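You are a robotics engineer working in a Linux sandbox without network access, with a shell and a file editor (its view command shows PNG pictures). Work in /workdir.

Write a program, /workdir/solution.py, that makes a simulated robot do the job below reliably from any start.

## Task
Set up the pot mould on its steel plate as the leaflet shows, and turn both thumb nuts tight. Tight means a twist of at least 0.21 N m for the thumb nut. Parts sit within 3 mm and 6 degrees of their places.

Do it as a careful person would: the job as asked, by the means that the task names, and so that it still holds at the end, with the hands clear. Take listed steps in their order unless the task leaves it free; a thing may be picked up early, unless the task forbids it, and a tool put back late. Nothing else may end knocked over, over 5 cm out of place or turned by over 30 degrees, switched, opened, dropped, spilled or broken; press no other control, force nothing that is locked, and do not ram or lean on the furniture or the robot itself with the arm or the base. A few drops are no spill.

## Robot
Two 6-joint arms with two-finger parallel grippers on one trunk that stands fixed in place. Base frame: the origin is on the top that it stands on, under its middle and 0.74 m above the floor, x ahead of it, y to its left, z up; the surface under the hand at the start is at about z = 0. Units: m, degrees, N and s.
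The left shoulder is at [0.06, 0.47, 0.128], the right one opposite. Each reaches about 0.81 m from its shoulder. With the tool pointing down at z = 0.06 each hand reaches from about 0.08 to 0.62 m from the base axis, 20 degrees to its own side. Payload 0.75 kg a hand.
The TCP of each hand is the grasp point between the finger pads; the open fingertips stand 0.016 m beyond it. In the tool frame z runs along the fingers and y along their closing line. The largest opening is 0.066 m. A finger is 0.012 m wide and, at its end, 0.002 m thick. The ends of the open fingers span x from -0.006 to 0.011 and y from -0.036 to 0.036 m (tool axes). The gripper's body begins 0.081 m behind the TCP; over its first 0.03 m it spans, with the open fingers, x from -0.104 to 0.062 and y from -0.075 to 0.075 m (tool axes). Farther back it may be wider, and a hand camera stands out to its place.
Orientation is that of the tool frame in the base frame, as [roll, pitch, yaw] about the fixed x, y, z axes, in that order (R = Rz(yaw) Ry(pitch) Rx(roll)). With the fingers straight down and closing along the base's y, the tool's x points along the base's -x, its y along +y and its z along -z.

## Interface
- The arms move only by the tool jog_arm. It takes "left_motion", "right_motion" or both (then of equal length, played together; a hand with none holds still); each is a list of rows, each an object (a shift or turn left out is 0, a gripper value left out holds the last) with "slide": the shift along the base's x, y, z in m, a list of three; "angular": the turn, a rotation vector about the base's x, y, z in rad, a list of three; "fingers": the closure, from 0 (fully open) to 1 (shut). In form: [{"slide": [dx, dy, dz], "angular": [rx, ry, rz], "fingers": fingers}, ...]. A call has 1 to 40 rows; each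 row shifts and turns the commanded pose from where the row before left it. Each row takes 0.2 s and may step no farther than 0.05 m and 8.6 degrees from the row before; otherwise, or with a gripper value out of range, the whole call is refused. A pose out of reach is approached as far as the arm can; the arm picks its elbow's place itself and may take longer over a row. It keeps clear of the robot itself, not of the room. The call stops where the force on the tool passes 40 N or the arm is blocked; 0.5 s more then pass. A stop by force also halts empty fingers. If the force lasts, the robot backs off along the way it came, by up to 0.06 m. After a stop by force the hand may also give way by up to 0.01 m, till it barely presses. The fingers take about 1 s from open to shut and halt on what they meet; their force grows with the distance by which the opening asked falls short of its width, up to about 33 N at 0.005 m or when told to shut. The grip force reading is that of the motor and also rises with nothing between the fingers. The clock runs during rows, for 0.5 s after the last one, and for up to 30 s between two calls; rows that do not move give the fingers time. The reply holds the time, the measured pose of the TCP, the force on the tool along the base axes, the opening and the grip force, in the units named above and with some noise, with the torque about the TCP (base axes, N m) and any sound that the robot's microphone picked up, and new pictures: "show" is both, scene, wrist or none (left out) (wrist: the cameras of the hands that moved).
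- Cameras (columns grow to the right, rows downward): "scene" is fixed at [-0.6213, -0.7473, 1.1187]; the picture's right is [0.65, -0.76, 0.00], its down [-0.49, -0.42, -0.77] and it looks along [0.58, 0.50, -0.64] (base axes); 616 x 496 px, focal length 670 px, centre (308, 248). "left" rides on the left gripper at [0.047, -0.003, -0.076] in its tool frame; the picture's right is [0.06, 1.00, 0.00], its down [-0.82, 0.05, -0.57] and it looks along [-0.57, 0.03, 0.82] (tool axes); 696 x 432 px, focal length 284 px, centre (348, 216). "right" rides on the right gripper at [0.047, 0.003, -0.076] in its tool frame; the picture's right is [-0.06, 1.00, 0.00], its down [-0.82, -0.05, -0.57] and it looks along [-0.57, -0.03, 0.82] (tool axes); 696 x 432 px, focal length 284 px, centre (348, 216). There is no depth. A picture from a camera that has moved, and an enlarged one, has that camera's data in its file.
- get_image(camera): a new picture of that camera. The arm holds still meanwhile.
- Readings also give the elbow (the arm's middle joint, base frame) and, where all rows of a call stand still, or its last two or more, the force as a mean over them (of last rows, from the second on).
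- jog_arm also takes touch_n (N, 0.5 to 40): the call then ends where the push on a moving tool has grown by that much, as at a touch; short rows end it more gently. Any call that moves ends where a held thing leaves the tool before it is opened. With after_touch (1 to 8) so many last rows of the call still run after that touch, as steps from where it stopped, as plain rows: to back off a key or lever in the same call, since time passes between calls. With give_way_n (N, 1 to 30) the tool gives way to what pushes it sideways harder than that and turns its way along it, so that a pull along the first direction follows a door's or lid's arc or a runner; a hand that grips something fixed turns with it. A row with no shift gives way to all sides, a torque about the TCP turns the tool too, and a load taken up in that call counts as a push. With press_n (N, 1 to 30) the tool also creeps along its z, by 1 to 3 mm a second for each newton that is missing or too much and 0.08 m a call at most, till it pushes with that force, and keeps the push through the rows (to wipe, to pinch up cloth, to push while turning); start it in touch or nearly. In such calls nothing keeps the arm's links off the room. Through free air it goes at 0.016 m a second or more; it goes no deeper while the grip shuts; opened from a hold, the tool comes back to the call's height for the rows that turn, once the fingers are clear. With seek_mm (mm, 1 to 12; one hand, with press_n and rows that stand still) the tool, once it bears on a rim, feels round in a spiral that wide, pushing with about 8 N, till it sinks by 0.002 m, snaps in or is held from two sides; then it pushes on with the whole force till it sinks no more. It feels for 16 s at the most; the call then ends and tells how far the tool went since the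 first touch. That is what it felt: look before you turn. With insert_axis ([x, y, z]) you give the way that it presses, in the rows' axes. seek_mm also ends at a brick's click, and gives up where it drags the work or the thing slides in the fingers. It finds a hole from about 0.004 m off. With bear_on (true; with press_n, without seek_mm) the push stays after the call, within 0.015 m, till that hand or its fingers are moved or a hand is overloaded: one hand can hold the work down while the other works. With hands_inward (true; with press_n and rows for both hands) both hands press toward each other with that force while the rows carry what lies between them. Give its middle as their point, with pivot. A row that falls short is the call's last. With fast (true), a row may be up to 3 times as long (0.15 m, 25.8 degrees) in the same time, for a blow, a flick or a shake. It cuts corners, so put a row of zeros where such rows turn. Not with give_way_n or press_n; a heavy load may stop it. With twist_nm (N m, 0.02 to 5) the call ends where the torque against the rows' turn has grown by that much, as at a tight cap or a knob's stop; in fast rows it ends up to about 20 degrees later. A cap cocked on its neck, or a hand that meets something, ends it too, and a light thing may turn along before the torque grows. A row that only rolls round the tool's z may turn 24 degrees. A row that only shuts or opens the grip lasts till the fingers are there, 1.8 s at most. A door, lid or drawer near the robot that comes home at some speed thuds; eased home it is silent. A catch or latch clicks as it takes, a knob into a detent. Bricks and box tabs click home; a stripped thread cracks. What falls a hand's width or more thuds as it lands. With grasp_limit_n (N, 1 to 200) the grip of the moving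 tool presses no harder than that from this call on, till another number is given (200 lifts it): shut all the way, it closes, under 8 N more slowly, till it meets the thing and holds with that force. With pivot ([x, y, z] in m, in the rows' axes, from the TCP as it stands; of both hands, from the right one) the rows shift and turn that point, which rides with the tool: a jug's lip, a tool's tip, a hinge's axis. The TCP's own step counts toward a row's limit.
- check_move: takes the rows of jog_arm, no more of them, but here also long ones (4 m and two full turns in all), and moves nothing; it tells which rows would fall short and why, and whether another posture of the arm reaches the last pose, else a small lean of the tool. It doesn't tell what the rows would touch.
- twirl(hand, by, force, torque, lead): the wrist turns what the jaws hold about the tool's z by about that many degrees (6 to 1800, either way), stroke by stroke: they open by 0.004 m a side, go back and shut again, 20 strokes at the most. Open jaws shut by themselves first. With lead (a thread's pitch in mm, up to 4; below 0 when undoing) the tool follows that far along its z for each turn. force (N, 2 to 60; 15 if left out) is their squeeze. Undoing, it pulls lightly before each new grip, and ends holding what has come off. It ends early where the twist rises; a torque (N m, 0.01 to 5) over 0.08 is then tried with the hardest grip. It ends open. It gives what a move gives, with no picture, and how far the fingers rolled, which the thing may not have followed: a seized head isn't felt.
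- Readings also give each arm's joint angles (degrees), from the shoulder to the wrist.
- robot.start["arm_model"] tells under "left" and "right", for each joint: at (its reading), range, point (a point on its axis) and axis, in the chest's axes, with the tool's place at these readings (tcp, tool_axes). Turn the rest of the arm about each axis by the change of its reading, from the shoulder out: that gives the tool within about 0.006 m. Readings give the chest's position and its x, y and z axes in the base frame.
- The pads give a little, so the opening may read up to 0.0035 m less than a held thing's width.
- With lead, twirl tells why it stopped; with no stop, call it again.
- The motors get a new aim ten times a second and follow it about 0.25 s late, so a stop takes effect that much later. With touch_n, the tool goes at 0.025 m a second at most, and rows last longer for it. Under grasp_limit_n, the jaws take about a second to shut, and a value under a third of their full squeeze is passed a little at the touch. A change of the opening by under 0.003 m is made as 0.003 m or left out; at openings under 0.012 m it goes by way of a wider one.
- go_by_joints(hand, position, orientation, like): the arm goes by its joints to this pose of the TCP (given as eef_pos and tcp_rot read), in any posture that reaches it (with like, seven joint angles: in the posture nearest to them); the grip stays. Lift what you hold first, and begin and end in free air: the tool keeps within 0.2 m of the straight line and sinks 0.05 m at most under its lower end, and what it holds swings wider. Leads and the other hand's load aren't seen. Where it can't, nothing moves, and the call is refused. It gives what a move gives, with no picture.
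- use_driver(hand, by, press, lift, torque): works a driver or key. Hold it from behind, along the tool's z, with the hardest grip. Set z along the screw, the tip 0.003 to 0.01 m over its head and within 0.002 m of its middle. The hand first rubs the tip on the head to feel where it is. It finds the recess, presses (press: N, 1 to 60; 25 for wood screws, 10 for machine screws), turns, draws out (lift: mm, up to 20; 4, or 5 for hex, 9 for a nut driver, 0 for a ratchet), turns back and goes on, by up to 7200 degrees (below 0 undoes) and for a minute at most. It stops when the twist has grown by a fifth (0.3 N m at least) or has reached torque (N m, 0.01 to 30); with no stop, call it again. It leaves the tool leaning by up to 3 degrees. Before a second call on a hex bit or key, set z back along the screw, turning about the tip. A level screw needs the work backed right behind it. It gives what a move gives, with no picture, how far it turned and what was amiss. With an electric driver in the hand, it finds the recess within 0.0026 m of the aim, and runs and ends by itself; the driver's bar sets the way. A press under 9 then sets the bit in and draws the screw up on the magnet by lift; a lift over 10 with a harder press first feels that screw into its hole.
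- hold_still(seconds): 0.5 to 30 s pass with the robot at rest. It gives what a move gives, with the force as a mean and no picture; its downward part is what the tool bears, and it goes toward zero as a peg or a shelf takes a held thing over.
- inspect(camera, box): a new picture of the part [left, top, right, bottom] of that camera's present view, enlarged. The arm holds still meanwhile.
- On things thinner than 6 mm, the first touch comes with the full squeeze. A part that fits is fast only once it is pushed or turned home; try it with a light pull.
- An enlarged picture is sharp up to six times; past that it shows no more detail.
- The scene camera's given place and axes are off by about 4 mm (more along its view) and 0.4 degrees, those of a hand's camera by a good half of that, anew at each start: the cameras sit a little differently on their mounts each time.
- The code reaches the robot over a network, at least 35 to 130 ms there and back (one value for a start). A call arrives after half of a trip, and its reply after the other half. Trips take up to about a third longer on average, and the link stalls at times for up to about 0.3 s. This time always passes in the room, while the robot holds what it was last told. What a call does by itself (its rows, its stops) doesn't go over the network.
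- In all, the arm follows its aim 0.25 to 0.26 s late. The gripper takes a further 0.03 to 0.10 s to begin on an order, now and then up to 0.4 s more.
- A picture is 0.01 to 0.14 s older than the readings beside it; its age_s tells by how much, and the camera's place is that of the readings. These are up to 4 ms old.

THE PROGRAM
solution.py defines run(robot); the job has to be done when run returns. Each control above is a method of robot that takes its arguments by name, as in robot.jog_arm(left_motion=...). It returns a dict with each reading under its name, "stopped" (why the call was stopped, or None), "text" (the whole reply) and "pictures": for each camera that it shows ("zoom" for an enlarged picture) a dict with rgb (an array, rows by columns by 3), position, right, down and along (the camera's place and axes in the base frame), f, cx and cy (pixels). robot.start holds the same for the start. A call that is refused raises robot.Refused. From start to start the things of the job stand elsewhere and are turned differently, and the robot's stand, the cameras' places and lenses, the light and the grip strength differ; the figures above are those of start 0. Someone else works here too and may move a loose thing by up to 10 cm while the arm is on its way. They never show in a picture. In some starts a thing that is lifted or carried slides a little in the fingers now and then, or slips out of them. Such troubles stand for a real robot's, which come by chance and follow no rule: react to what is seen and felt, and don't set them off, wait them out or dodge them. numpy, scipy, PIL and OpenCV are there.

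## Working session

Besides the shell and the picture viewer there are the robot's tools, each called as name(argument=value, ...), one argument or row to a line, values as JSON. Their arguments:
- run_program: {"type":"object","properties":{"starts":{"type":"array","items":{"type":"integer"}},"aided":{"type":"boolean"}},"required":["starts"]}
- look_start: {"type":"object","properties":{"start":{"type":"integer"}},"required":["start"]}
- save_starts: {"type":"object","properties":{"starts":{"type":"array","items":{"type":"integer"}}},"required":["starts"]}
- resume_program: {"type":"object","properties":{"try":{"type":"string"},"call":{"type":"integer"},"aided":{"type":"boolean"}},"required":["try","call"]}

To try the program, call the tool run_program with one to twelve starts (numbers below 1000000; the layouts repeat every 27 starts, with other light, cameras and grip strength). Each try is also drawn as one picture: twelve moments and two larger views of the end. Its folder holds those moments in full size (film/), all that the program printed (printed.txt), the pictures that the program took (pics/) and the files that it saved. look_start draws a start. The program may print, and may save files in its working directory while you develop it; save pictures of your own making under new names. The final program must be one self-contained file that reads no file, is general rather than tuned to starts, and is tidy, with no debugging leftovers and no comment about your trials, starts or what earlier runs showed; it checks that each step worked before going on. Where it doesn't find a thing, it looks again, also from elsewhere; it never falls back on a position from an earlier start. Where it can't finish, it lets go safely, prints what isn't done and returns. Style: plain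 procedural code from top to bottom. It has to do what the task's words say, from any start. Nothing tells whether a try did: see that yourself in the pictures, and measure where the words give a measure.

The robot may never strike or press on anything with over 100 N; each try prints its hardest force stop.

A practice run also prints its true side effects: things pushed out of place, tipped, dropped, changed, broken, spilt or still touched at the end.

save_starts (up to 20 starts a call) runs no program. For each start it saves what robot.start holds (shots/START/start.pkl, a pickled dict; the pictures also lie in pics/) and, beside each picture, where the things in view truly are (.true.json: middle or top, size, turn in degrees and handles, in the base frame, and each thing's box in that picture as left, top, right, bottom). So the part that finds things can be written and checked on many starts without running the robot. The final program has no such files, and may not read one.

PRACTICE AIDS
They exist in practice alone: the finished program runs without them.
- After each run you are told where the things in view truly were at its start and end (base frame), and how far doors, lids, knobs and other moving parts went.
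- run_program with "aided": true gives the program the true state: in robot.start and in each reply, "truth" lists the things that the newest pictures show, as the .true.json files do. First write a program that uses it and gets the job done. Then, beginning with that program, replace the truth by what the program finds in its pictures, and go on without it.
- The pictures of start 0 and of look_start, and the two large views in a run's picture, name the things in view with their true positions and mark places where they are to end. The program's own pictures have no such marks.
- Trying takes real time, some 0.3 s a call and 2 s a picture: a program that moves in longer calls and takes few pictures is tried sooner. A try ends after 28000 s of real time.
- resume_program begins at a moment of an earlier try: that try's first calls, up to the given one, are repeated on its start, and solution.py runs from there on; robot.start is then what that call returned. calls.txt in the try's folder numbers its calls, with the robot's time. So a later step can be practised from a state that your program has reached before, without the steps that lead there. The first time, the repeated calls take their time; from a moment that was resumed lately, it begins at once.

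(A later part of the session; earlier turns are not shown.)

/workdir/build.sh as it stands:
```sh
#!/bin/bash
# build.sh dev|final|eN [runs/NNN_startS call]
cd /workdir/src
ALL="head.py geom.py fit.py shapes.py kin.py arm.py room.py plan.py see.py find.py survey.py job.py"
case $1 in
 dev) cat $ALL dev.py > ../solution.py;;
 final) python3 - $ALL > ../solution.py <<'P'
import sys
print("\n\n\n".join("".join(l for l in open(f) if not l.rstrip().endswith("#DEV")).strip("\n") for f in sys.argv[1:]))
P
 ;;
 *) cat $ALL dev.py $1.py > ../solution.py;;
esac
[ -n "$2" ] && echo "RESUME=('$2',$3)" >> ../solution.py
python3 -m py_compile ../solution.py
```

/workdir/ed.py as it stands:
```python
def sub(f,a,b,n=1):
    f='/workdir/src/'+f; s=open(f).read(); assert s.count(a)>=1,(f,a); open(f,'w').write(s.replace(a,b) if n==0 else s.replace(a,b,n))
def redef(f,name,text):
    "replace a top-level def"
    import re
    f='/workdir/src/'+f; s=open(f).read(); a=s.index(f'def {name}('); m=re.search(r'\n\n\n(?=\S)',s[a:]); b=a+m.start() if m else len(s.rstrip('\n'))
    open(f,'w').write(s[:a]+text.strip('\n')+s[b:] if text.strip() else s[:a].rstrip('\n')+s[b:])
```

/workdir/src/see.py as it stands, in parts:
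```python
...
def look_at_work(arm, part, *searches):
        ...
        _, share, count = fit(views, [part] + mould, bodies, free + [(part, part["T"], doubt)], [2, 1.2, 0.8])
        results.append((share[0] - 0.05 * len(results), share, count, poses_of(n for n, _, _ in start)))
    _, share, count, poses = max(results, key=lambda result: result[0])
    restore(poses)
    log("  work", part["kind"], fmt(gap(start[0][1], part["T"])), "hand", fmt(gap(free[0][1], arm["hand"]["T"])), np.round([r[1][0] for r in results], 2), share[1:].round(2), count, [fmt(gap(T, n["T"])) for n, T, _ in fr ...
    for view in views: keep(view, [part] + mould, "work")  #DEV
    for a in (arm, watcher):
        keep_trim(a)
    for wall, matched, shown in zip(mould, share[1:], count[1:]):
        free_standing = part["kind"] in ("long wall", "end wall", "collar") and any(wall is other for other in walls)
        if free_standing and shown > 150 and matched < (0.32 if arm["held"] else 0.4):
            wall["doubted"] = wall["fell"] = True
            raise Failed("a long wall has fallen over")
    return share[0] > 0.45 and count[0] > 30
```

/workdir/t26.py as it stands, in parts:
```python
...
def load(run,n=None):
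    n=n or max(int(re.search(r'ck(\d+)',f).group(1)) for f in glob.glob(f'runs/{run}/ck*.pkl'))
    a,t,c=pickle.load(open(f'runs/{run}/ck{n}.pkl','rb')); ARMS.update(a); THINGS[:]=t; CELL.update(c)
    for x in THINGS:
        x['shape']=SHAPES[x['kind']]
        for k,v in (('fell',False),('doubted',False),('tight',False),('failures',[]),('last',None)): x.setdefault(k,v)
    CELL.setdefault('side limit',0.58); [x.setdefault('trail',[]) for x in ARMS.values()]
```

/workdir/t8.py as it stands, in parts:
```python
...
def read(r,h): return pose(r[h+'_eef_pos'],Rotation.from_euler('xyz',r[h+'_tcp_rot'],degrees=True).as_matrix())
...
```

```bash
cd /workdir && for f in $(grep -l "SETBACK a long wall has fallen" runs/*/log.txt); do if grep -B1 "SETBACK a long wall has fallen" $f | grep -q "work collar"; then echo "== $f"; grep -B5 -A40 "SETBACK a long wall has fallen" $f | grep -v "try \|likely\|close " | cut -c1-190 | head -16; fi; done
```

```text
== runs/037_start11/log.txt
[1505]   work collar   0.2   0.0  -0.5 / -0.2   0.1   0.0 hand  -0.6   0.8  -0.1 /  0.0  -0.3   0.1 [0.82 0.81] [0.95 0.95 0.74 0.88 0.62 0.71] [1092.  391.  219.   97.  102.  572.  247.] []
k199 k200 [1505]   line up  -0.3   0.0   2.3 /  0.2   0.1   0.1 miss 0.61
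[1508]   work collar   0.2   0.0   0.5 /  0.3   0.2  -0.1 hand   0.3  -0.1  -0.7 /  0.1   0.3   0.1 [0.82 0.82] [0.93 0.81 0.62 0.83 0.71 0.65] [982. 392. 262. 219. 118. 561. 465.] []
k201 k202 [1508]   dip collar [4.4 4.3 4.3 4.1]  -0.6  -0.1  28.2 /  0.1  -0.1   0.2
[1516]   work collar  -0.1   0.7  -0.0 / -0.0  -0.0  -0.1 hand  -1.2   0.3   0.6 / -0.3  -0.5   0.0 [0.91 0.91] [0.96 0.91 0.56 0.93 0.3  0.84] [557. 395. 314. 226. 118. 721. 771.] []
k203 k204 [1516] SETBACK a long wall has fallen over
[1516] CK 769
[1521] CK 772
[1521]    route left [array([-85., -18., 126.,  41.,  41., -61.]), array([-67.,  -1.,  91.,  10.,  82.,  25.]), array([-45., -18.,  85.,   0., 105.,  90.])]
[1531]    route left [array([-44., -16.,  82.,   0., 108.,  89.]), array([-42., -15.,  85.,   3.,  95., -47.]), array([-45., -18.,  85.,   0., 105., -90.])]
[1544] SURVEY 2 end wall 273.3  -8.7  48.7 / 87.1  -3.1  -0.1
[1544] SURVEY 2 end wall 274.3  24.5  48.0 / -7.7 128.1 115.5
== runs/039_start74/log.txt
[623]   work collar  -0.1   0.1   0.4 /  0.5   0.1  -0.0 hand   0.1  -0.5  -0.4 /  0.5  -0.1  -0.0 [0.85 0.85] [0.97 1.   0.61 0.79 0.74 0.75] [992. 383. 241. 181. 123. 592. 302.] []
k104 k105 [623]   dip collar [3.6 3.1 2.9 2.4]  -0.2   0.4  29.5 /  0.2  -0.3   0.2
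[625]   work collar  -0.4  -0.2   1.0 /  0.9   0.0   0.0 hand  -0.1  -1.4  -0.5 /  0.9  -0.1   0.2 [0.79 0.78] [0.77 0.77 0.6  0.79 0.49 0.67] [977. 381. 242. 190. 131. 588. 458.] []
k106 k107 [625]   dip collar [7.  6.3 5.7 5. ]   0.7  -0.2  26.5 /  0.3  -0.5   0.2
[632]   work collar   0.1  -1.2  -0.0 / -0.0   0.0   0.2 hand   0.2   0.4  -0.7 /  0.3   0.2  -0.3 [0.79 0.81] [0.93 0.77 0.62 0.87 0.32 0.94] [461. 379. 252. 206. 144. 835. 785.] []
k108 k109 [632] SETBACK a long wall has fallen over
[632] CK 332
[638] CK 335
[684]    route left [array([-14., -18.,  84.,  -0., 105.,  -1.]), array([-35., -15.,  86.,   3.,  95.,  67.]), array([-45., -18.,  85.,   0., 105.,  90.])]
[692]    route left [array([-45., -17.,  83.,   0., 107.,  90.]), array([-42., -15.,  85.,   3.,  95., -47.]), array([-45., -18.,  85.,   0., 105., -90.])]
[706] SURVEY 2 end wall 541.7 -98.0  70.2 /-129.6 124.0  -1.7
[706] SURVEY 2 end wall 406.1 -94.9  23.0 /  1.2   0.5 -86.6
== runs/039_start75/log.txt
[624]   work collar   0.1  -0.0   0.3 / -0.4  -0.2   0.0 hand   0.3   0.0   0.4 /  0.0   0.2  -0.1 [0.88 0.88] [0.89 1.   0.56 0.86 0.61 0.61] [778. 432. 214. 201.  14. 339. 503.] []
k103 k104 [624]   dip collar [4.3 3.3 3.2 2.3]   0.1   0.2  29.2 /  0.4  -0.4  -0.1
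[627]   work collar  -0.1  -0.0   0.1 / -0.2   0.1  -0.0 hand  -0.8   0.5  -0.7 / -0.1  -0.5  -0.1 [0.86 0.86] [0.95 0.95 0.58 0.88 0.69 0.78] [762. 417. 206. 219.   8. 307. 613.] []
k105 k106 [627]   dip collar [7.5 7.5 6.8 6.8]   0.7   0.8  25.3 /  0.0  -0.3  -0.1
[634]   work collar  -3.1   0.5  -0.0 /  0.0  -0.0   0.3 hand  -2.7  -0.1   0.2 /  0.1  -1.3   0.1 [0.31 0.24] [0.76 0.5  0.12 0.12 0.05 0.24] [654. 484. 254. 215.  86. 704. 912.] []
k107 k108 [634] SETBACK a long wall has fallen over
[634] CK 339
[640] CK 342
[640]    route left [array([-83., -16., 116.,  35.,  44., -53.]), array([-58.,  -2.,  92.,  11.,  75.,   0.]), array([-50.,   1.,  87., -10.,  72.,  28.])]
[693]    route left [array([-45., -18.,  84.,  -0., 107.,  90.]), array([-40., -14.,  78.,   3., 119., -17.]), array([-45., -18.,  85.,   0., 105., -90.])]
[706] SURVEY 2 end wall 323.5  12.1  18.9 /  5.5  -1.1 177.9
--
[2328]   at grip True  -1.8   2.5  -0.9 / -0.1  -0.1  -0.2
[2329]   gripped 0.0112  -1.3   3.6  -1.7 /  0.4  -0.2  -0.1
[2333]   lifted 0.0112  -0.5   0.4  -4.7 /  0.5   0.5   0.0
[2333]    route left [array([-57., -10., 129., -24.,  40.,  49.]), array([-62.,  11.,  86., -23.,  51.,  45.]), array([-53.,  38.,  54., -18.,  66.,  41.])]
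== runs/044_start90/log.txt
[1036]   lifted 0.0075   1.1   1.0 -10.5 /  0.8   0.6  -0.0
[1036]    route left [array([-40.,  35.,  67., -28.,  92., 116.]), array([-49.,  27.,  62., -20.,  85., 129.]), array([-57.,  22.,  76.,  -0.,  82., 123.])]
[1040]     hand [(np.float64(0.64), '  1.5  -0.4  -0.6 /  0.1   0.8  -0.2'), (np.float64(0.6), '  1.5  -0.4  -0.6 /  0.1   0.8  -0.2')] 810.0
[1040]     hand [(np.float64(0.72), ' -0.5   0.9   0.7 / -0.3   0.0  -0.1'), (np.float64(0.68), ' -0.5   0.9   0.7 / -0.3   0.0  -0.1')] 1717.0
[1040]   work collar   0.9   0.0   0.4 /  0.7   0.3  -0.2 hand   0.3  -0.1  -0.6 / -0.0   0.4  -0.0 [0.91 0.91] [0.87 0.81 0.47 0.79 0.87 0.22] [972. 510. 335. 157. 358. 653. 570.] []
k109 k110 [1040] SETBACK a long wall has fallen over
[1040] CK 489
[1045]     hand [(np.float64(0.64), '  0.6  -0.1  -0.0 / -0.0   0.2   0.0'), (np.float64(0.6), '  0.6  -0.1  -0.0 / -0.0   0.2   0.0')] 832.0
[1045]     hand [(np.float64(0.71), ' -0.1   0.0   0.1 / -0.0   0.0   0.0'), (np.float64(0.67), ' -0.1   0.0   0.1 / -0.0   0.0   0.0')] 1705.0
[1045]   work collar  -0.1  -0.0   0.1 /  0.1   0.0   0.1 hand  -0.0   0.1   0.0 / -0.1  -0.0   0.1 [0.92 0.92] [0.86 0.83 0.51 0.78 0.86 0.21] [961. 504. 337. 156. 347. 651. 533.] []
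k111 k112 [1045] PLAN set down collar [ 0.087 -0.151  0.044] [0.01 0.51 0.86]
[1057]   work collar   0.4   0.3  -0.3 / -0.7  -0.3  -0.3 hand   0.2   0.1   0.2 /  0.3   0.2  -0.3 [0.9 0.9] [] [1018.] []
k113 k114 [1066]    settle   0.0   0.6  -1.0 / -0.3  -0.1  -0.2 miss 1.02
[1070]    settle   1.3   0.6  -1.2 /  0.4   0.1   0.3 miss 2.38
[1073]    settle   0.9  -0.6   1.8 /  0.2  -0.1   0.1 miss 1.49
[1076]    settle   0.9   0.3  -0.7 /  0.1  -0.1   0.3 miss 1.89
```

```bash
cd /workdir && python3 - <<'E'
from ed import *
sub('see.py','''    for wall, matched, shown in zip(mould, share[1:], count[1:]):
        free_standing = part["kind"] in ("long wall", "end wall", "collar") and any(wall is other for other in walls)
''','''    unbound = "wall" in part["kind"] or (part["kind"] == "collar" and (arm["held"] is part or share[0] < 0.7))
    for wall, matched, shown in zip(mould, share[1:], count[1:]):
        free_standing = unbound and any(wall is other for other in walls)
''')
E
./build.sh final; python3 lint.py; ./build.sh dev
```

```text
unused top: ['run']
```

run_program(
  starts=[202,195,205,206,207,208],
)

```text
start 202: the program ran to its end; ended at 1847 s after 869 calls; force stops 0; side effects: none; picture: runs/067_start202/film.png
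truly, at the start (base frame, m): mould plate middle [0.329, -0.051, 0.051], turned -92.0 degrees; mould core middle [0.012, -0.244, 0.023], turned -85.0 degrees; long wall middle [0.123, 0.24, 0.031], turned -45.0 degrees; end wall middle [0.303, 0.297, 0.031], turned -106.0 degrees; long wall middle [0.208, 0.227, 0.031], turned -91.0 degrees; end wall middle [0.269, 0.151, 0.031], turned -85.0 degrees; collar middle [0.321, -0.33, 0.006], turned 111.0 degrees; clamp bar middle [0.177, -0.053, 0.007], turned -99.0 degrees; drain pin middle [0.414, 0.181, 0.03], turned -48.0 degrees; thumb nut middle [0.38, 0.122, 0.009], turned 98.0 degrees; thumb nut middle [0.489, -0.068, 0.009], turned -110.0 degrees; pin holder middle [0.368, 0.305, 0.011], turned -90.0 degrees; leaflet middle [0.546, 0.307, 0.133], turned -90.0 degrees
truly, at the end (base frame, m): mould plate middle [0.329, -0.051, 0.051], turned -91.0 degrees; mould core middle [0.329, -0.05, 0.033], turned -91.0 degrees; long wall middle [0.377, -0.052, 0.041], turned 89.0 degrees; end wall middle [0.326, -0.117, 0.041], turned 179.0 degrees; long wall middle [0.281, -0.049, 0.041], turned -91.0 degrees; end wall middle [0.33, 0.015, 0.041], turned -2.0 degrees; collar middle [0.329, -0.051, 0.046], turned 89.0 degrees; clamp bar middle [0.329, -0.05, 0.079], turned -91.0 degrees; drain pin middle [0.329, -0.077, 0.074], turned -140.0 degrees; drain pin middle [0.33, -0.024, 0.074], turned -72.0 degrees; thumb nut middle [0.332, 0.057, 0.095], turned 48.0 degrees; thumb nut middle [0.326, -0.159, 0.095], turned -114.0 degrees; pin holder middle [0.368, 0.305, 0.011], turned -90.0 degrees; leaflet middle [0.546, 0.307, 0.133], turned -90.0 degrees
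The mould is set up and both nuts are tight.

start 195: the program ran to its end; ended at 2024 s after 925 calls; force stops 0; side effects: none; picture: runs/067_start195/film.png
truly, at the start (base frame, m): mould plate middle [0.327, -0.029, 0.051], turned -92.0 degrees; mould core middle [0.522, -0.107, 0.023], turned 130.0 degrees; long wall middle [0.129, 0.272, 0.031], turned -6.0 degrees; end wall middle [0.318, 0.278, 0.031], turned -81.0 degrees; long wall middle [0.143, 0.158, 0.031], turned -125.0 degrees; end wall middle [0.311, 0.165, 0.031], turned -97.0 degrees; collar middle [0.41, -0.305, 0.006], turned 133.0 degrees; clamp bar middle [0.201, -0.061, 0.007], turned -95.0 degrees; drain pin middle [0.417, 0.206, 0.03], turned 148.0 degrees; drain pin middle [0.353, 0.171, 0.03], turned 81.0 degrees; thumb nut middle [0.265, 0.386, 0.009], turned 5.0 degrees; thumb nut middle [0.419, 0.154, 0.009], turned 64.0 degrees; pin holder middle [0.418, 0.305, 0.011], turned -90.0 degrees; leaflet middle [0.591, 0.244, 0.133], turned -91.0 degrees
truly, at the end (base frame, m): mould plate middle [0.327, -0.029, 0.051], turned -92.0 degrees; mould core middle [0.327, -0.029, 0.033], turned 87.0 degrees; long wall middle [0.375, -0.031, 0.041], turned 88.0 degrees; end wall middle [0.329, 0.037, 0.041], turned -2.0 degrees; long wall middle [0.279, -0.027, 0.041], turned -92.0 degrees; end wall middle [0.324, -0.095, 0.041], turned 178.0 degrees; collar middle [0.327, -0.029, 0.046], turned 88.0 degrees; clamp bar middle [0.327, -0.028, 0.079], turned -92.0 degrees; drain pin middle [0.326, -0.054, 0.074], turned 133.0 degrees; drain pin middle [0.329, -0.003, 0.074], turned 64.0 degrees; thumb nut middle [0.323, -0.137, 0.095], turned 141.0 degrees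; thumb nut middle [0.331, 0.079, 0.095], turned 16.0 degrees; pin holder middle [0.418, 0.305, 0.011], turned -90.0 degrees; leaflet middle [0.591, 0.244, 0.133], turned -91.0 degrees
The mould is set up and both nuts are tight.

start 205: the program ran to its end; ended at 1982 s after 872 calls; force stops 0; side effects: none; picture: runs/067_start205/film.png
truly, at the start (base frame, m): mould plate middle [0.182, -0.065, 0.051], turned -93.0 degrees; mould core middle [0.046, -0.282, 0.023], turned -90.0 degrees; long wall middle [-0.106, 0.24, 0.031], turned 110.0 degrees; end wall middle [0.084, 0.262, 0.031], turned -87.0 degrees; long wall middle [0.048, 0.192, 0.031], turned 94.0 degrees; end wall middle [0.229, 0.147, 0.031], turned -92.0 degrees; collar middle [0.296, -0.339, 0.006], turned 48.0 degrees; clamp bar middle [-0.128, -0.27, 0.007], turned 113.0 degrees; drain pin middle [0.002, 0.309, 0.03], turned 101.0 degrees; drain pin middle [0.168, 0.353, 0.03], turned 135.0 degrees; thumb nut middle [0.317, 0.051, 0.009], turned 136.0 degrees; thumb nut middle [0.325, -0.054, 0.009], turned 51.0 degrees; leaflet middle [0.365, 0.309, 0.133], turned -94.0 degrees; pin holder middle [0.218, 0.305, 0.011], turned -90.0 degrees
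truly, at the end (base frame, m): mould plate middle [0.182, -0.065, 0.051], turned -93.0 degrees; mould core middle [0.182, -0.065, 0.033], turned -93.0 degrees; long wall middle [0.23, -0.068, 0.041], turned 87.0 degrees; end wall middle [0.178, -0.131, 0.041], turned -4.0 degrees; long wall middle [0.134, -0.062, 0.041], turned -93.0 degrees; end wall middle [0.185, 0.001, 0.041], turned -4.0 degrees; collar middle [0.182, -0.066, 0.046], turned 87.0 degrees; clamp bar middle [0.182, -0.066, 0.079], turned 87.0 degrees; drain pin middle [0.181, -0.092, 0.074], turned -117.0 degrees; drain pin middle [0.184, -0.04, 0.074], turned 103.0 degrees; thumb nut middle [0.188, 0.043, 0.095], turned 108.0 degrees; thumb nut middle [0.175, -0.173, 0.095], turned 62.0 degrees; leaflet middle [0.364, 0.319, 0.133], turned -95.0 degrees; pin holder middle [0.218, 0.305, 0.011], turned -90.0 degrees
The mould is set up and both nuts are tight.

start 206: the program ran to its end; ended at 1774 s after 796 calls; force stops 0; side effects: none; picture: runs/067_start206/film.png
truly, at the start (base frame, m): mould plate middle [0.243, -0.007, 0.051], turned 86.0 degrees; mould core middle [0.232, -0.244, 0.023], turned -116.0 degrees; long wall middle [0.048, 0.29, 0.031], turned 164.0 degrees; end wall middle [0.157, 0.247, 0.031], turned -105.0 degrees; long wall middle [0.241, 0.271, 0.031], turned -87.0 degrees; end wall middle [0.297, 0.263, 0.031], turned -113.0 degrees; collar middle [0.451, -0.287, 0.006], turned 54.0 degrees; clamp bar middle [0.035, -0.198, 0.007], turned -83.0 degrees; drain pin middle [0.359, 0.129, 0.03], turned -160.0 degrees; drain pin middle [0.372, 0.234, 0.03], turned 21.0 degrees; thumb nut middle [0.189, 0.412, 0.009], turned 164.0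 degrees; thumb nut middle [0.484, 0.005, 0.009], turned -152.0 degrees; leaflet middle [0.54, 0.276, 0.133], turned -92.0 degrees; pin holder middle [0.368, 0.355, 0.011], turned -90.0 degrees
truly, at the end (base frame, m): mould plate middle [0.243, -0.007, 0.051], turned 86.0 degrees; mould core middle [0.243, -0.007, 0.033], turned -94.0 degrees; long wall middle [0.291, -0.01, 0.041], turned 86.0 degrees; end wall middle [0.239, -0.073, 0.041], turned 176.0 degrees; long wall middle [0.195, -0.004, 0.041], turned -94.0 degrees; end wall middle [0.248, 0.059, 0.041], turned 176.0 degrees; collar middle [0.243, -0.008, 0.046], turned 86.0 degrees; clamp bar middle [0.243, -0.007, 0.079], turned -94.0 degrees; drain pin middle [0.245, 0.019, 0.074], turned -170.0 degrees; drain pin middle [0.241, -0.033, 0.074], turned -18.0 degrees; thumb nut middle [0.25, 0.101, 0.095], turned 111.0 degrees; thumb nut middle [0.236, -0.115, 0.095], turned 160.0 degrees; pin holder middle [0.368, 0.355, 0.011], turned -90.0 degrees; leaflet middle [0.54, 0.276, 0.133], turned -92.0 degrees
The mould is set up and both nuts are tight.

start 207: the program ran to its end; ended at 1824 s after 837 calls; force stops 0; side effects: none; picture: runs/067_start207/film.png
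truly, at the start (base frame, m): mould plate middle [0.338, -0.05, 0.051], turned -90.0 degrees; mould core middle [0.18, -0.232, 0.023], turned -17.0 degrees; long wall middle [0.249, 0.253, 0.031], turned 81.0 degrees; end wall middle [0.337, 0.297, 0.031], turned -94.0 degrees; long wall middle [0.225, 0.027, 0.031], turned 87.0 degrees; end wall middle [0.399, 0.154, 0.031], turned -65.0 degrees; collar middle [0.459, -0.332, 0.006], turned -18.0 degrees; clamp bar middle [0.164, 0.048, 0.007], turned -95.0 degrees; drain pin middle [0.464, 0.1, 0.03], turned 52.0 degrees; drain pin middle [0.343, 0.188, 0.03], turned 152.0 degrees; thumb nut middle [0.301, 0.379, 0.009], turned -90.0 degrees; thumb nut middle [0.524, -0.084, 0.009], turned 75.0 degrees; pin holder middle [0.418, 0.305, 0.011], turned -90.0 degrees; leaflet middle [0.598, 0.247, 0.133], turned -89.0 degrees
truly, at the end (base frame, m): mould plate middle [0.338, -0.05, 0.051], turned -90.0 degrees; mould core middle [0.338, -0.05, 0.033], turned -90.0 degrees; long wall middle [0.29, -0.049, 0.041], turned -90.0 degrees; end wall middle [0.337, -0.115, 0.041], turned -180.0 degrees; long wall middle [0.386, -0.05, 0.041], turned 90.0 degrees; end wall middle [0.337, 0.017, 0.041], turned 0.0 degrees; collar middle [0.338, -0.049, 0.046], turned -90.0 degrees; clamp bar middle [0.339, -0.05, 0.079], turned -90.0 degrees; drain pin middle [0.339, -0.076, 0.074], turned 22.0 degrees; drain pin middle [0.339, -0.024, 0.074], turned 132.0 degrees; thumb nut middle [0.338, 0.058, 0.095], turned -158.0 degrees; thumb nut middle [0.338, -0.158, 0.095], turned 66.0 degrees; pin holder middle [0.418, 0.305, 0.011], turned -90.0 degrees; leaflet middle [0.598, 0.247, 0.133], turned -89.0 degrees
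The mould is set up and both nuts are tight.

start 208: the program ran to its end; ended at 1775 s after 834 calls; force stops 0; side effects: none; picture: runs/067_start208/film.png
truly, at the start (base frame, m): mould plate middle [0.392, -0.015, 0.051], turned -98.0 degrees; mould core middle [0.188, -0.272, 0.023], turned -62.0 degrees; long wall middle [0.132, 0.169, 0.031], turned -6.0 degrees; end wall middle [0.423, 0.27, 0.031], turned -89.0 degrees; long wall middle [0.271, 0.298, 0.031], turned 72.0 degrees; end wall middle [0.364, 0.259, 0.031], turned -60.0 degrees; collar middle [0.429, -0.366, 0.006], turned 101.0 degrees; clamp bar middle [0.248, -0.001, 0.007], turned -93.0 degrees; drain pin middle [0.384, 0.335, 0.03], turned -5.0 degrees; drain pin middle [0.234, 0.429, 0.03], turned -86.0 degrees; thumb nut middle [0.376, 0.384, 0.009], turned 145.0 degrees; thumb nut middle [0.565, -0.07, 0.009], turned 70.0 degrees; pin holder middle [0.468, 0.355, 0.011], turned -90.0 degrees; leaflet middle [0.619, 0.371, 0.133], turned -94.0 degrees
truly, at the end (base frame, m): mould plate middle [0.392, -0.015, 0.051], turned -98.0 degrees; mould core middle [0.392, -0.015, 0.033], turned -98.0 degrees; long wall middle [0.344, -0.008, 0.041], turned -98.0 degrees; end wall middle [0.382, -0.08, 0.041], turned 172.0 degrees; long wall middle [0.44, -0.021, 0.041], turned 82.0 degrees; end wall middle [0.402, 0.05, 0.041], turned -8.0 degrees; collar middle [0.392, -0.014, 0.046], turned 82.0 degrees; clamp bar middle [0.392, -0.015, 0.079], turned -98.0 degrees; drain pin middle [0.396, 0.011, 0.074], turned -27.0 degrees; drain pin middle [0.388, -0.041, 0.074], turned -40.0 degrees; thumb nut middle [0.407, 0.092, 0.095], turned 103.0 degrees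; thumb nut middle [0.377, -0.122, 0.095], turned 23.0 degrees; pin holder middle [0.468, 0.355, 0.011], turned -90.0 degrees; leaflet middle [0.619, 0.371, 0.133], turned -94.0 degrees
The mould is set up and both nuts are tight.
```

View /workdir/runs/067_start205/film.png

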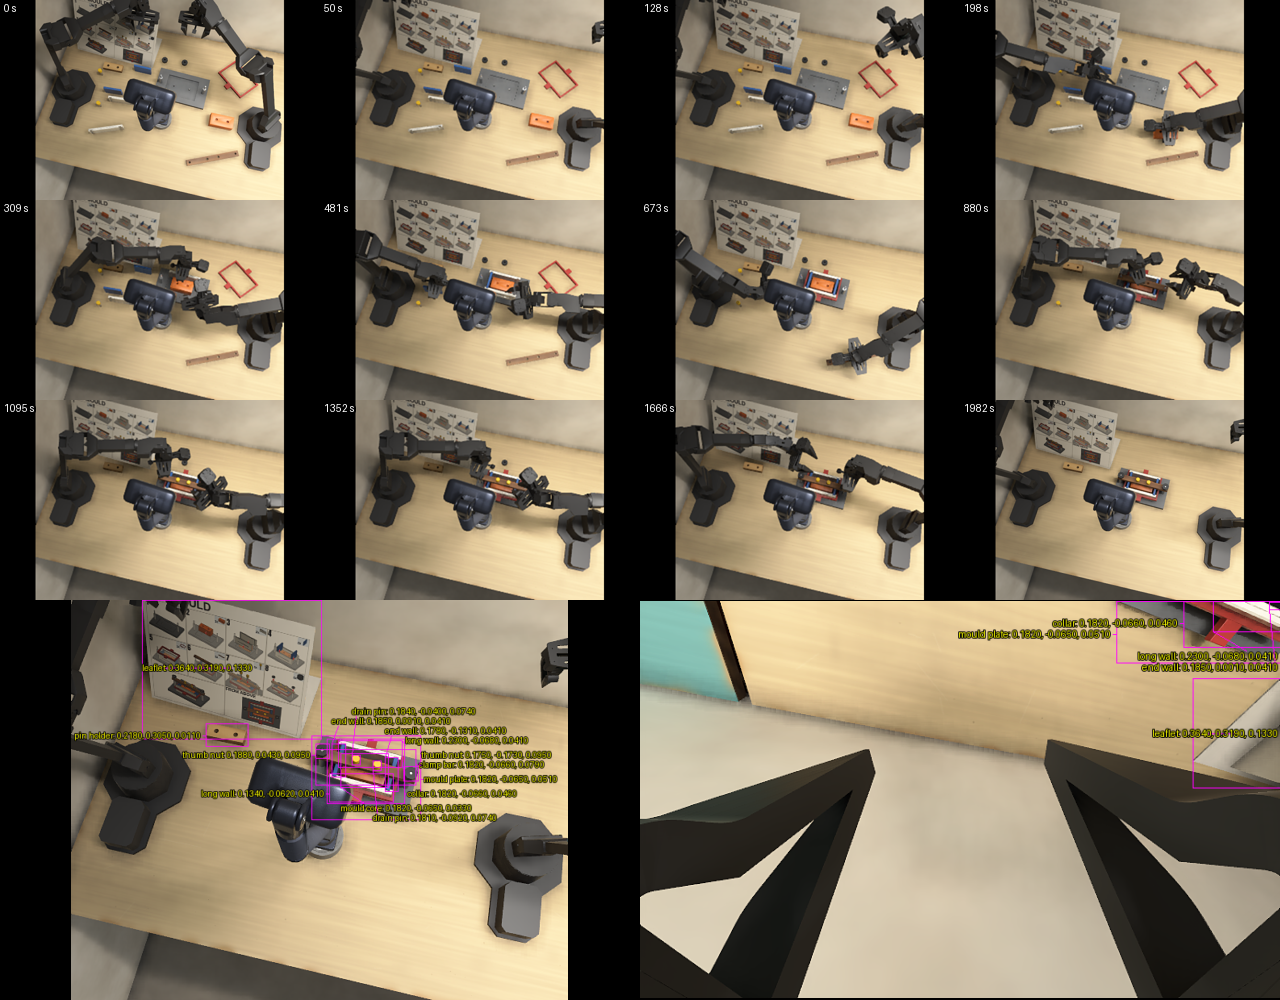

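```bash
cd /workdir && grep -n "leaflet\|PLAN\|SETBACK\|scene\|MOVED\|calibrated\|STOP\|stop" runs/067_start205/log.txt | cut -c1-200 | head -50; grep -n "work collar" runs/067_start202/log.txt | cut -c1-220; ls -d runs/*_start{16,43,70,97,124,151,178} 2>/dev/null
```

```text
8:k2 [12]     leaflet 355.0 450.0   0.0 / -0.0  -0.0 -102.0 374.4 400.8   0.0 / -0.0   0.0 -92.0 0.64 244.0
9:[12]     leaflet 310.0 450.0   0.0 / -0.0  -0.0 -102.0 291.8 416.4  -0.0 /  0.0  -0.0 -94.4 0.35 234.0
10:[12]     leaflet 250.0 450.0   0.0 / -0.0  -0.0 -102.0 270.9 479.8   0.0 /  0.0  -0.0 -105.6 0.37 167.0
24:k12 [74] calibrated [1.1 1.2 2.2 2.5 2.4 2.1 1.7 1.2 1.2 1.3 0.8 1. ] [ 0.1832 -0.0652  0.    ] 86.76038012036284 [array([ 0.5,  0.4, -0.3, -1.2,  0.2, -1.2]), array([-0.3,  0.4, -0.2,  1. , -0.2, 
27:[86] scene   2.7   2.0 -12.2 /  0.2  -0.3  -0.1 [0.86 0.54] [445. 115.]
130:[131] PLAN core right seated tilt 0 cost 0.0 grip [ 0.  0. 33.] [ 0.048 -0.286 -0.   ] [ 0.183 -0.065  0.01 ] [0. 0. 1.]
145:[174] PLAN core right seated tilt 0 cost 0.0 grip [ 0.  0. 33.] [-0.021 -0.22  -0.   ] [ 0.183 -0.065  0.01 ] [0. 0. 1.]
173:[233] PLAN long wall left seated tilt 10 cost 0.3 grip [ 0.  0. 50.] [0.05  0.179 0.   ] [ 0.229 -0.068  0.01 ] [-0. -0.  1.]
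187:[243] PLAN long wall left seated tilt 10 cost 0.5 grip [ 0.  0. 50.] [-0.117  0.253 -0.   ] [ 0.229 -0.068  0.01 ] [-0. -0.  1.]
200:[252] PLAN long wall left seated tilt 10 cost 0.5 grip [ 0.  0. 50.] [-0.107  0.238  0.   ] [ 0.229 -0.068  0.01 ] [-0. -0.  1.]
235:[324] PLAN long wall left seated tilt 20 cost 2.0 grip [ 0.  0. 50.] [0.048 0.197 0.   ] [ 0.137 -0.063  0.01 ] [0. 0. 1.]
276:[396] PLAN end wall left seated tilt 0 cost 0.2 grip [ 0.  0. 54.] [ 0.229  0.134 -0.   ] [0.187 0.    0.01 ] [-0.  0.  1.]
307:[456] PLAN end wall left transfer tilt 20 cost 3.9 grip [ 0.  0. 54.] [ 0.085  0.262 -0.   ] [0.09 0.09 0.  ] [0. 0. 1.]
331:[505] PLAN end wall right seated tilt 10 cost 0.4 grip [ 0.  0. 54.] [0.091 0.086 0.   ] [ 0.18  -0.131  0.01 ] [ 0. -0.  1.]
365:[581] PLAN collar right seated tilt 0 cost 0.1 grip [83.  0. 12.] [ 0.297 -0.34   0.   ] [ 0.183 -0.065  0.04 ] [-0. -0.  1.]
396:[643] PLAN bar right seated tilt 0 cost 0.1 grip [ 0.  0. 13.] [-0.129 -0.273 -0.   ] [ 0.183 -0.065  0.072] [0. 0. 1.]
439:[727] PLAN pin left transfer tilt 28 cost 3.9 grip [ 0.  0. 57.] [ 0.169  0.352 -0.   ] [0.09 0.12 0.  ] [0. 0. 1.]
462:[790] PLAN pin left seated tilt 10 cost 0.2 grip [ 0.  0. 57.] [0.09 0.12 0.  ] [ 0.185 -0.039  0.043] [-0. -0.  1.]
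517:[907] PLAN pin left seated tilt 28 cost 1.6 grip [ 0.  0. 57.] [ 0.003  0.308 -0.   ] [ 0.182 -0.091  0.044] [-0.  0.  1.]
568:[1008] PLAN nut left seated tilt 0 cost 0.0 grip [ 0.  0. 17.] [ 0.317  0.05  -0.   ] [0.189 0.043 0.094] [ 0. -0.  1.]
607:[1084] PLAN tighten left 0 305 630
664:[1431]   !! left 65 ['stopped in row 21 (left hand): the torque grew by the amount asked; the commanded pose is now the measured one'] [72.7, 20.1, 0.0, 85.4, 0.8, 74.9, -147.0]
686:[1473] PLAN nut right seated tilt 0 cost 0.0 grip [ 0.  0. 17.] [ 0.326 -0.053 -0.   ] [ 0.177 -0.173  0.094] [-0.  0.  1.]
721:[1556] PLAN tighten right 0 85 410
778:[1917]   !! right 65 ['stopped in row 23 (right hand): the torque grew by the amount asked; the commanded pose is now the measured one'] [69.0, -3.7, 0.0, 117.6, -1.3, 64.9, 153.8]
339:[623]   work collar   0.6  -0.1   0.2 /  1.1  -0.3   0.0 hand   0.2  -0.8  -1.1 /  0.2  -0.0   0.1 [0.78 0.78] [0.93 0.97 0.56 0.59 0.74 0.61] [776. 435. 359. 304. 225. 834. 480.] []
342:[632]   work collar   0.3  -0.1   0.4 /  0.2  -0.1   0.0 hand   0.0  -0.4   0.1 / -0.1   0.1  -0.1 [0.78 0.78] [0.94 0.95 0.5  0.79 0.81 0.6 ] [945. 353. 382. 147. 252. 308. 364.] []
345:[637]   work collar   0.4   0.0  -0.1 / -0.1  -0.0  -0.0 hand   0.1  -0.1  -0.1 / -0.0   0.1   0.0 [0.81 0.81] [0.9  0.93 0.46 0.71 0.92 0.57] [850. 345. 365. 179. 259. 437. 383.] []
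349:[646]   work collar   0.4  -0.3  -0.0 / -0.0  -0.0   0.2 hand  -0.1   0.3  -0.4 /  0.2  -0.0   0.1 [0.91 0.91] [0.9  0.97 0.62 0.66 0.78 0.59] [426. 488. 381. 416. 287. 952. 548.] []
runs/017_start16
runs/018_start16
runs/019_start16
runs/021_start16
runs/030_start43
runs/031_start43
runs/039_start70
runs/042_start70
runs/043_start97
runs/059_start151
runs/063_start178
```

```bash
cd /workdir && python3 - <<'E'
import cv2,numpy as np,glob
for run in ['067_start205','063_start178','059_start151']:
    fs=sorted(glob.glob(f'runs/{run}/film/*.png'))
    ims=[cv2.imread(f,0).astype(np.float32) for f in fs]
    print(run,ims[0].shape)
    if run=='067_start205':
        ref=ims[-1]
        for box in [(190,115,250,160),(110,85,170,130),(215,60,305,150)]:
            x0,y0,x1,y1=box
            t=ref[y0:y1,x0:x1]; out=[]
            for f,im in zip(fs,ims):
                r=cv2.matchTemplate(im[y0-12:y1+12,x0-12:x1+12],t,cv2.TM_CCOEFF_NORMED); _,m,_,l=cv2.minMaxLoc(r)
                out.append(f"{f.split('_')[-1][:-4]}:{l[0]-12},{l[1]-12}({m:.2f})")
            print(' '.join(out))
E
sed -n 568,590p runs/067_start205/log.txt | cut -c1-220; grep -n '"leaflet"' -A14 src/shapes.py | head -50
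```

```text
067_start205 (400, 640)
0s:0,0(0.84) 50s:0,0(0.84) 128s:0,0(0.84) 198s:5,1(0.23) 309s:0,0(0.53) 481s:12,-7(0.05) 673s:0,0(0.31) 880s:0,0(0.38) 1095s:0,0(0.65) 1352s:0,0(0.62) 1666s:0,0(0.76) 1982s:0,0(1.00)
0s:2,-4(0.30) 50s:2,0(0.89) 128s:2,0(0.88) 198s:8,-12(0.21) 309s:2,-12(0.24) 481s:-12,8(0.18) 673s:3,-8(0.70) 880s:12,12(0.52) 1095s:-3,10(0.58) 1352s:-3,10(0.58) 1666s:6,-12(0.35) 1982s:0,0(1.00)
0s:4,0(0.71) 50s:4,0(0.81) 128s:4,0(0.80) 198s:5,0(0.58) 309s:4,0(0.39) 481s:4,0(0.88) 673s:4,0(0.80) 880s:4,0(0.42) 1095s:0,0(0.44) 1352s:0,0(0.44) 1666s:0,0(0.58) 1982s:0,0(1.00)
063_start178 (400, 640)
059_start151 (400, 640)
[1008] PLAN nut left seated tilt 0 cost 0.0 grip [ 0.  0. 17.] [ 0.317  0.05  -0.   ] [0.189 0.043 0.094] [ 0. -0.  1.]
[1015]    route left [array([ -69.,   31.,   64.,  -27.,   67., -119.]), array([-62.,  30.,  60., -20.,  71., -35.]), array([-59.,  30.,  74.,  -0.,  76.,   7.])]
[1021]     guess 0   1.1   0.5   0.0 / -0.0  -0.0  -0.6 0.98 123.0
[1021]     guess 0   1.1   0.5   0.0 / -0.0  -0.0  -0.2 0.99 123.0
[1021]     guess 0   1.1   0.5   0.0 / -0.0  -0.0  44.0 0.98 121.0
[1021]   look nut   1.1   0.5   0.0 / -0.0  -0.0  -0.6 hand  -0.0   0.0  -0.6 /  0.0   0.0  -0.0 0.98 123.0
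k172 [1029]    settle  -0.5  -1.0   1.2 / -0.2   0.2  -0.0 miss 1.42
[1032]    settle   0.2  -1.0  -0.0 /  0.2  -0.2  -0.0 miss 0.87
[1034]   at grip True   0.8   0.1  -0.2 /  0.0  -0.3  -0.1
[1035]   gripped 0.0286   0.5   0.4  -1.0 /  0.1  -0.2  -0.2
[1040]   lifted 0.0286   1.4   0.6 -10.4 /  0.9   0.3  -0.3
[1040]    route left [array([-58.,  32.,  73.,   0.,  76.,   8.]), array([-59.,  21.,  75.,   3.,  85.,  10.]), array([-73.,  18.,  78.,  -0.,  84.,  -2.])]
[1044]     hand [(np.float64(0.62), ' -1.5  -0.0  -0.8 /  0.1  -0.5   0.2'), (np.float64(0.58), ' -1.5  -0.0  -0.8 /  0.1  -0.5   0.2')] 822.0
[1044]     hand [(np.float64(0.72), ' -1.6   0.3  -0.1 / -0.2  -0.3   0.1'), (np.float64(0.69), ' -1.6   0.3  -0.2 / -0.2  -0.3   0.2')] 559.0
[1044]   work nut   1.2  -0.0   0.9 /  0.3  -0.0  -0.4 hand  -1.4   0.2  -0.8 / -0.0  -0.5   0.2 [0.96 0.96] [0.79 0.85 0.52 0.63 0.61 0.53 0.63 0.79 0.65 0.  ] [314. 519. 359.  44.  19. 210. 356. 523. 329. 110.   0.] []
k173 k174 k175 k176 [1052]    settle   0.8   0.4   0.1 /  0.1  -0.0  -0.0 miss 1.60
[1055]    settle  -1.2   0.7  -0.8 /  0.2   0.2   0.1 miss 2.50
[1058]    settle  -0.8  -0.4   0.3 / -0.1   0.2  -0.2 miss 1.69
[1062]    settle  -0.1   0.4  -0.1 /  0.0   0.3  -0.2 miss 0.87
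[1062]     hand [(np.float64(0.63), '  0.1  -0.0   0.3 /  0.1  -0.1   0.2'), (np.float64(0.58), '  0.1  -0.0   0.2 /  0.1  -0.1   0.2')] 856.0
[1062]     hand [(np.float64(0.74), ' -0.6   0.4   0.1 / -0.1  -0.1  -0.0'), (np.float64(0.7), ' -0.6   0.4   0.1 / -0.1  -0.1  -0.0')] 549.0
[1062]   work nut   0.0  -0.0   0.0 /  0.0   0.2   0.2 hand   0.2   0.0   0.0 / -0.0  -0.1   0.1 [0.94 0.95] [0.79 0.89 0.83 0.6  0.69 0.66 0.67 0.73 0.57 0.  ] [307. 542. 219.  47.  25. 184. 410. 624. 233.  83.   0.] []
k177 k178 k179 k180 [1062]   line up  -0.4   0.3  -0.1 / -0.1   0.3  -0.3 miss 0.96
87:    "leaflet": leaflet_shape(),
88-}
89-FINGERS = {-1: finger_shape(-1), 1: finger_shape(1)}
90-FIXTURES, GUARD = fixture_shape(), node(pose(), guard_shape())
91-UPPER_ARM_SHAPE = make_shape([block(-22, 22, -54, 54, 0, 322), block(22, 85, -54, 54, 275, 322)], pitch=1000)
92-FOREARM_SHAPE = make_shape([block(-28, 28, -50, 50, -28, 200), block(-36, 36, -45, 45, 200, 330)], pitch=1000)
93-HAND_SHAPE = make_shape([block(-36, 36, -75, 75, -130, -81), block(-36, 36, -42, 42, -220, -130),
94-                         block(-104, -36, -26, 26, -145, -81), block(36, 62, -15, 15, -111, -81)], pitch=1000)
```

```bash
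cd /workdir && cat t26.py | head -30; grep -n "def leaflet_shape" -B8 -A22 src/shapes.py; cat src/dev.py | sed -n 22,60p; ls t4*.py t5*.py | xargs grep -l leaflet
```

```text
import pickle,sys,glob,re
exec(open('solution.py').read().replace("LOG=open('log.txt','w')","LOG=sys.stdout"))
def load(run,n=None):
    n=n or max(int(re.search(r'ck(\d+)',f).group(1)) for f in glob.glob(f'runs/{run}/ck*.pkl'))
    a,t,c=pickle.load(open(f'runs/{run}/ck{n}.pkl','rb')); ARMS.update(a); THINGS[:]=t; CELL.update(c)
    for x in THINGS:
        x['shape']=SHAPES[x['kind']]
        for k,v in (('fell',False),('doubted',False),('tight',False),('failures',[]),('last',None)): x.setdefault(k,v)
    CELL.setdefault('side limit',0.58); [x.setdefault('trail',[]) for x in ARMS.values()]
24-                       block(-12, 12, 60.6, 84.6, 0, 12), block(-12, 12, -84.6, -60.6, 0, 12)])
25-
26-
27-def on_board(x, up):
28-    """A point of the leaflet's leaning face."""
29-    return x, -96.5 + up * np.sin(np.radians(28)), 3 + up * np.cos(np.radians(28))
30-
31-
32:def leaflet_shape():
33-    solids = [solid([on_board(-210, 0), on_board(210, 0), (210, 96.5, 3), (-210, 96.5, 3)],
34-                    [on_board(-210, 297), on_board(210, 297), (210, 48, 265), (-210, 48, 265)], True)]
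35-    lines = [(on_board(-210, up), on_board(210, up)) for up in (0, 96, 182, 268, 297)]
36-    lines += [(on_board(x, 0), on_board(x, 297)) for x in (-210, 210)]
37-    lines += [(on_board(x, up), on_board(x, 268)) for x, up in ((-100, 96), (0, 10), (100, 96))]
38-    return make_shape(solids, lines=lines, pitch=4)
39-
40-
41-def mast_solids(spare):
42-    return [solid(circle(0, 55 + spare, 0, 10), circle(0, 55 + spare, 85 + spare, 10), True),
43-            solid(circle(0, 30 + spare, 85, 8), circle(-170, 30 + spare, 550, 8), True)]
44-
45-
46-def fixture_shape():
47-    """The camera mast and the arms' feet."""
48-    solids = mast_solids(0) + [block(-210, -40, -60, 60, 550, 740)]
49-    for y in (-470, 470):
50-        solids += [solid(circle(60, radius, 0, 8) + (0, y, 0), circle(60, radius, top, 8) + (0, y, 0), True)
51-                   for radius, top in ((108, 22), (75, 165))] + [block(-140, 0, y - 60, y + 60, 0, 50)]
52-    return make_shape(solids, pitch=1000)
53-
54-

class Counting:
    def __init__(s,r,n=0): s.r=r; s.n=n; s.start=r.start; s.Refused=r.Refused
    def __getattr__(s,name):
        def call(**k):
            s.n+=1; return getattr(s.r,name)(**k)
        return call
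def checkpoint():
    n=CELL['robot'].n; log('CK',n)
    cell={k:v for k,v in CELL.items() if k not in('robot','reply')}
    cell['lenses']={k:{a:b for a,b in v.items() if not isinstance(a,tuple) and a not in('rgb','tone')} for k,v in CELL['lenses'].items()}
    for x in THINGS: x.pop('ways',None)
    pickle.dump((ARMS,THINGS,cell),open(f'ck{n}.pkl','wb'))
_run=run
RESUME=None
def run(robot):
    t0=time.time()
    try:
        if RESUME is None: _run(Counting(robot))
        else:
            a,t,c=pickle.load(open(f'/workdir/{RESUME[0]}/ck{RESUME[1]}.pkl','rb'))
            ARMS.update(a); THINGS[:]=t; CELL.update(c); CELL['robot']=Counting(robot,RESUME[1])
            for x in THINGS:
                x['shape']=SHAPES[x['kind']]
                for k,v in (('fell',False),('doubted',False),('tight',False),('failures',[]),('last',None)): x.setdefault(k,v)
            for a in ARMS.values(): a.setdefault('trail',[])
            CELL.setdefault('side limit',0.58); CELL.setdefault('plate axis',np.array([1,0,0]))
            try: assemble()
            except Failed as e: print('Not done:',e); log('FAILED',e)
    finally:
        log('END real',round(time.time()-t0),'cpu',round(time.process_time()))
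def dump(part,wide,close):
    strip=lambda vs:[{k:v for k,v in w.items() if k in('rgb','camera','f','centre','size','robot')} for w in vs]
    pickle.dump((THINGS,[t is part for t in THINGS].index(True),strip(wide),strip(close),CELL['back limit']),open(f'close{CELL["robot"].n}.pkl','wb'))
```

```bash
cd /workdir && cat > t58.py <<'E'
import pickle,glob,re,json,numpy as np,collections
tr={}
for f in glob.glob("shots/*/pics/*.true.json"):
    s=int(f.split('/')[1])
    for t in json.load(open(f))["things"]:
        if t["name"]=="leaflet": tr[s%27]=(t["centre"],t["yaw"])
print(len(tr))
rows=[]
for d in sorted(glob.glob('runs/0[4-6][0-9]_start*')):
    cks=sorted(glob.glob(d+'/ck*.pkl'),key=lambda f:int(re.search(r'ck(\d+)',f)[1]))
    if not cks: continue
    s=int(d.split('start')[1])
    try: a,t,c=pickle.load(open(cks[min(1,len(cks)-1)],'rb'))
    except Exception as e: continue
    T=t[1]['T']
    if T is None or s%27 not in tr: continue
    c,y=tr[s%27]; e=(T[:2,3]-c[:2])*1e3
    L=open(d+'/log.txt').read()
    m=re.search(r'\] scene .*',L); lf=re.findall(r'leaflet .* ([\d.]+ [\d.]+)$',L,re.M)
    rows.append((np.hypot(*e).round(),d[5:],s%27,e.round(),round(np.degrees(np.arctan2(T[1,0],T[0,0]))-y,1),m[0][-26:] if m else '',lf[:6]))
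rows.sort(key=lambda r:-r[0]); print(len(rows))
for r in rows[:25]: print(r)
E
python3 t58.py
```

```text
27
100
(np.float64(98.0), '067_start205', 16, array([11., 98.]), np.float64(0.0), '.1 [0.86 0.54] [445. 115.]', ['0.64 244.0', '0.35 234.0', '0.37 167.0'])
(np.float64(19.0), '058_start139', 4, array([ 14., -13.]), np.float64(-1.3), '.1 [0.95 0.68] [527. 200.]', ['0.76 321.0', '0.74 313.0', '0.54 304.0'])
(np.float64(18.0), '047_start112', 4, array([ 15., -11.]), np.float64(-1.8), '.3 [0.97 0.57] [426. 189.]', ['0.74 343.0', '0.5 337.0', '0.39 303.0'])
(np.float64(17.0), '062_start166', 4, array([ 13., -11.]), np.float64(-1.2), '.7 [0.94 0.58] [443. 187.]', ['0.79 326.0', '0.77 328.0', '0.53 326.0'])
(np.float64(14.0), '067_start207', 18, array([  8., -12.]), np.float64(-0.3), '.8 [0.93 0.58] [406. 180.]', ['0.76 358.0', '0.51 358.0', '0.51 346.0'])
(np.float64(13.0), '048_start126', 18, array([  5., -12.]), np.float64(-0.9), '.9 [0.97 0.61] [455. 214.]', ['0.7 386.0', '0.45 386.0', '0.57 356.0'])
(np.float64(13.0), '063_start180', 18, array([  5., -12.]), np.float64(-1.1), '.6 [0.94 0.67] [404. 176.]', ['0.69 354.0', '0.48 353.0', '0.7 351.0'])
(np.float64(12.0), '061_start161', 26, array([11., -4.]), np.float64(-3.9), '.5 [0.95 0.37] [373. 146.]', ['0.52 193.0', '0.54 191.0', '0.49 192.0'])
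(np.float64(12.0), '061_start201', 12, array([12.,  2.]), np.float64(1.0), '.2 [0.82 0.57] [433. 157.]', ['0.75 310.0', '0.75 308.0', '0.27 321.0'])
(np.float64(12.0), '067_start202', 13, array([10., -6.]), np.float64(-1.2), '.1 [0.95 0.49] [407. 187.]', ['0.62 355.0', '0.53 376.0', '0.54 347.0'])
(np.float64(10.0), '047_start121', 13, array([ 6., -8.]), np.float64(-0.9), '.0 [0.94 0.66] [438. 174.]', ['0.59 190.0', '0.61 185.0', '0.73 198.0'])
(np.float64(10.0), '048_start148', 13, array([ 7., -8.]), np.float64(-1.1), '  -0.2 [0.9 0. ] [20.  1.]', ['0.8 237.0', '0.82 234.0', '0.44 254.0'])
(np.float64(10.0), '063_start175', 13, array([ 6., -8.]), np.float64(-0.8), '.3 [0.94 0.66] [432. 212.]', ['0.67 172.0', '0.37 180.0', '0.75 170.0'])
(np.float64(10.0), '064_start175', 13, array([ 6., -8.]), np.float64(-0.6), '.3 [0.94 0.61] [433. 213.]', ['0.66 173.0', '0.39 176.0', '0.75 168.0'])
(np.float64(9.0), '047_start113', 5, array([ 2., -8.]), np.float64(-0.9), '.3 [0.98 0.65] [411. 195.]', ['0.74 371.0', '0.58 374.0', '0.74 369.0'])
(np.float64(9.0), '047_start120', 12, array([9., 1.]), np.float64(0.4), '.2 [0.9  0.58] [420. 132.]', ['0.77 299.0', '0.8 302.0', '0.34 318.0'])
(np.float64(9.0), '048_start136', 1, array([-8.,  3.]), np.float64(0.3), '.0 [0.95 0.85] [456. 162.]', ['0.69 330.0', '0.45 305.0', '0.51 333.0'])
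(np.float64(9.0), '054_start131', 23, array([6., 7.]), np.float64(0.5), '.7 [0.95 0.63] [422. 182.]', ['0.59 338.0', '0.68 346.0', '0.52 308.0'])
(np.float64(9.0), '058_start144', 9, array([ 6., -7.]), np.float64(-0.2), '.3 [0.95 0.62] [397. 164.]', ['0.81 305.0', '0.57 316.0', '0.42 296.0'])
(np.float64(9.0), '061_start158', 23, array([6., 7.]), np.float64(1.6), '.5 [0.94 0.59] [470. 205.]', ['0.76 336.0', '0.43 293.0', '0.49 337.0'])
(np.float64(9.0), '061_start182', 20, array([ 4., -8.]), np.float64(-0.3), '.1 [0.94 0.68] [452. 207.]', ['0.76 316.0', '0.59 354.0', '0.76 316.0'])
(np.float64(9.0), '062_start171', 9, array([ 6., -7.]), np.float64(-0.2), '.5 [0.94 0.62] [415. 168.]', ['0.79 309.0', '0.56 317.0', '0.79 309.0'])
(np.float64(8.0), '044_start90', 9, array([ 5., -6.]), np.float64(0.3), '.4 [0.96 0.6 ] [524. 149.]', ['0.81 285.0', '0.62 301.0', '0.33 327.0'])
(np.float64(8.0), '045_start90', 9, array([ 5., -6.]), np.float64(0.3), '', [])
(np.float64(8.0), '046_start90', 9, array([ 5., -6.]), np.float64(0.3), '', [])
```

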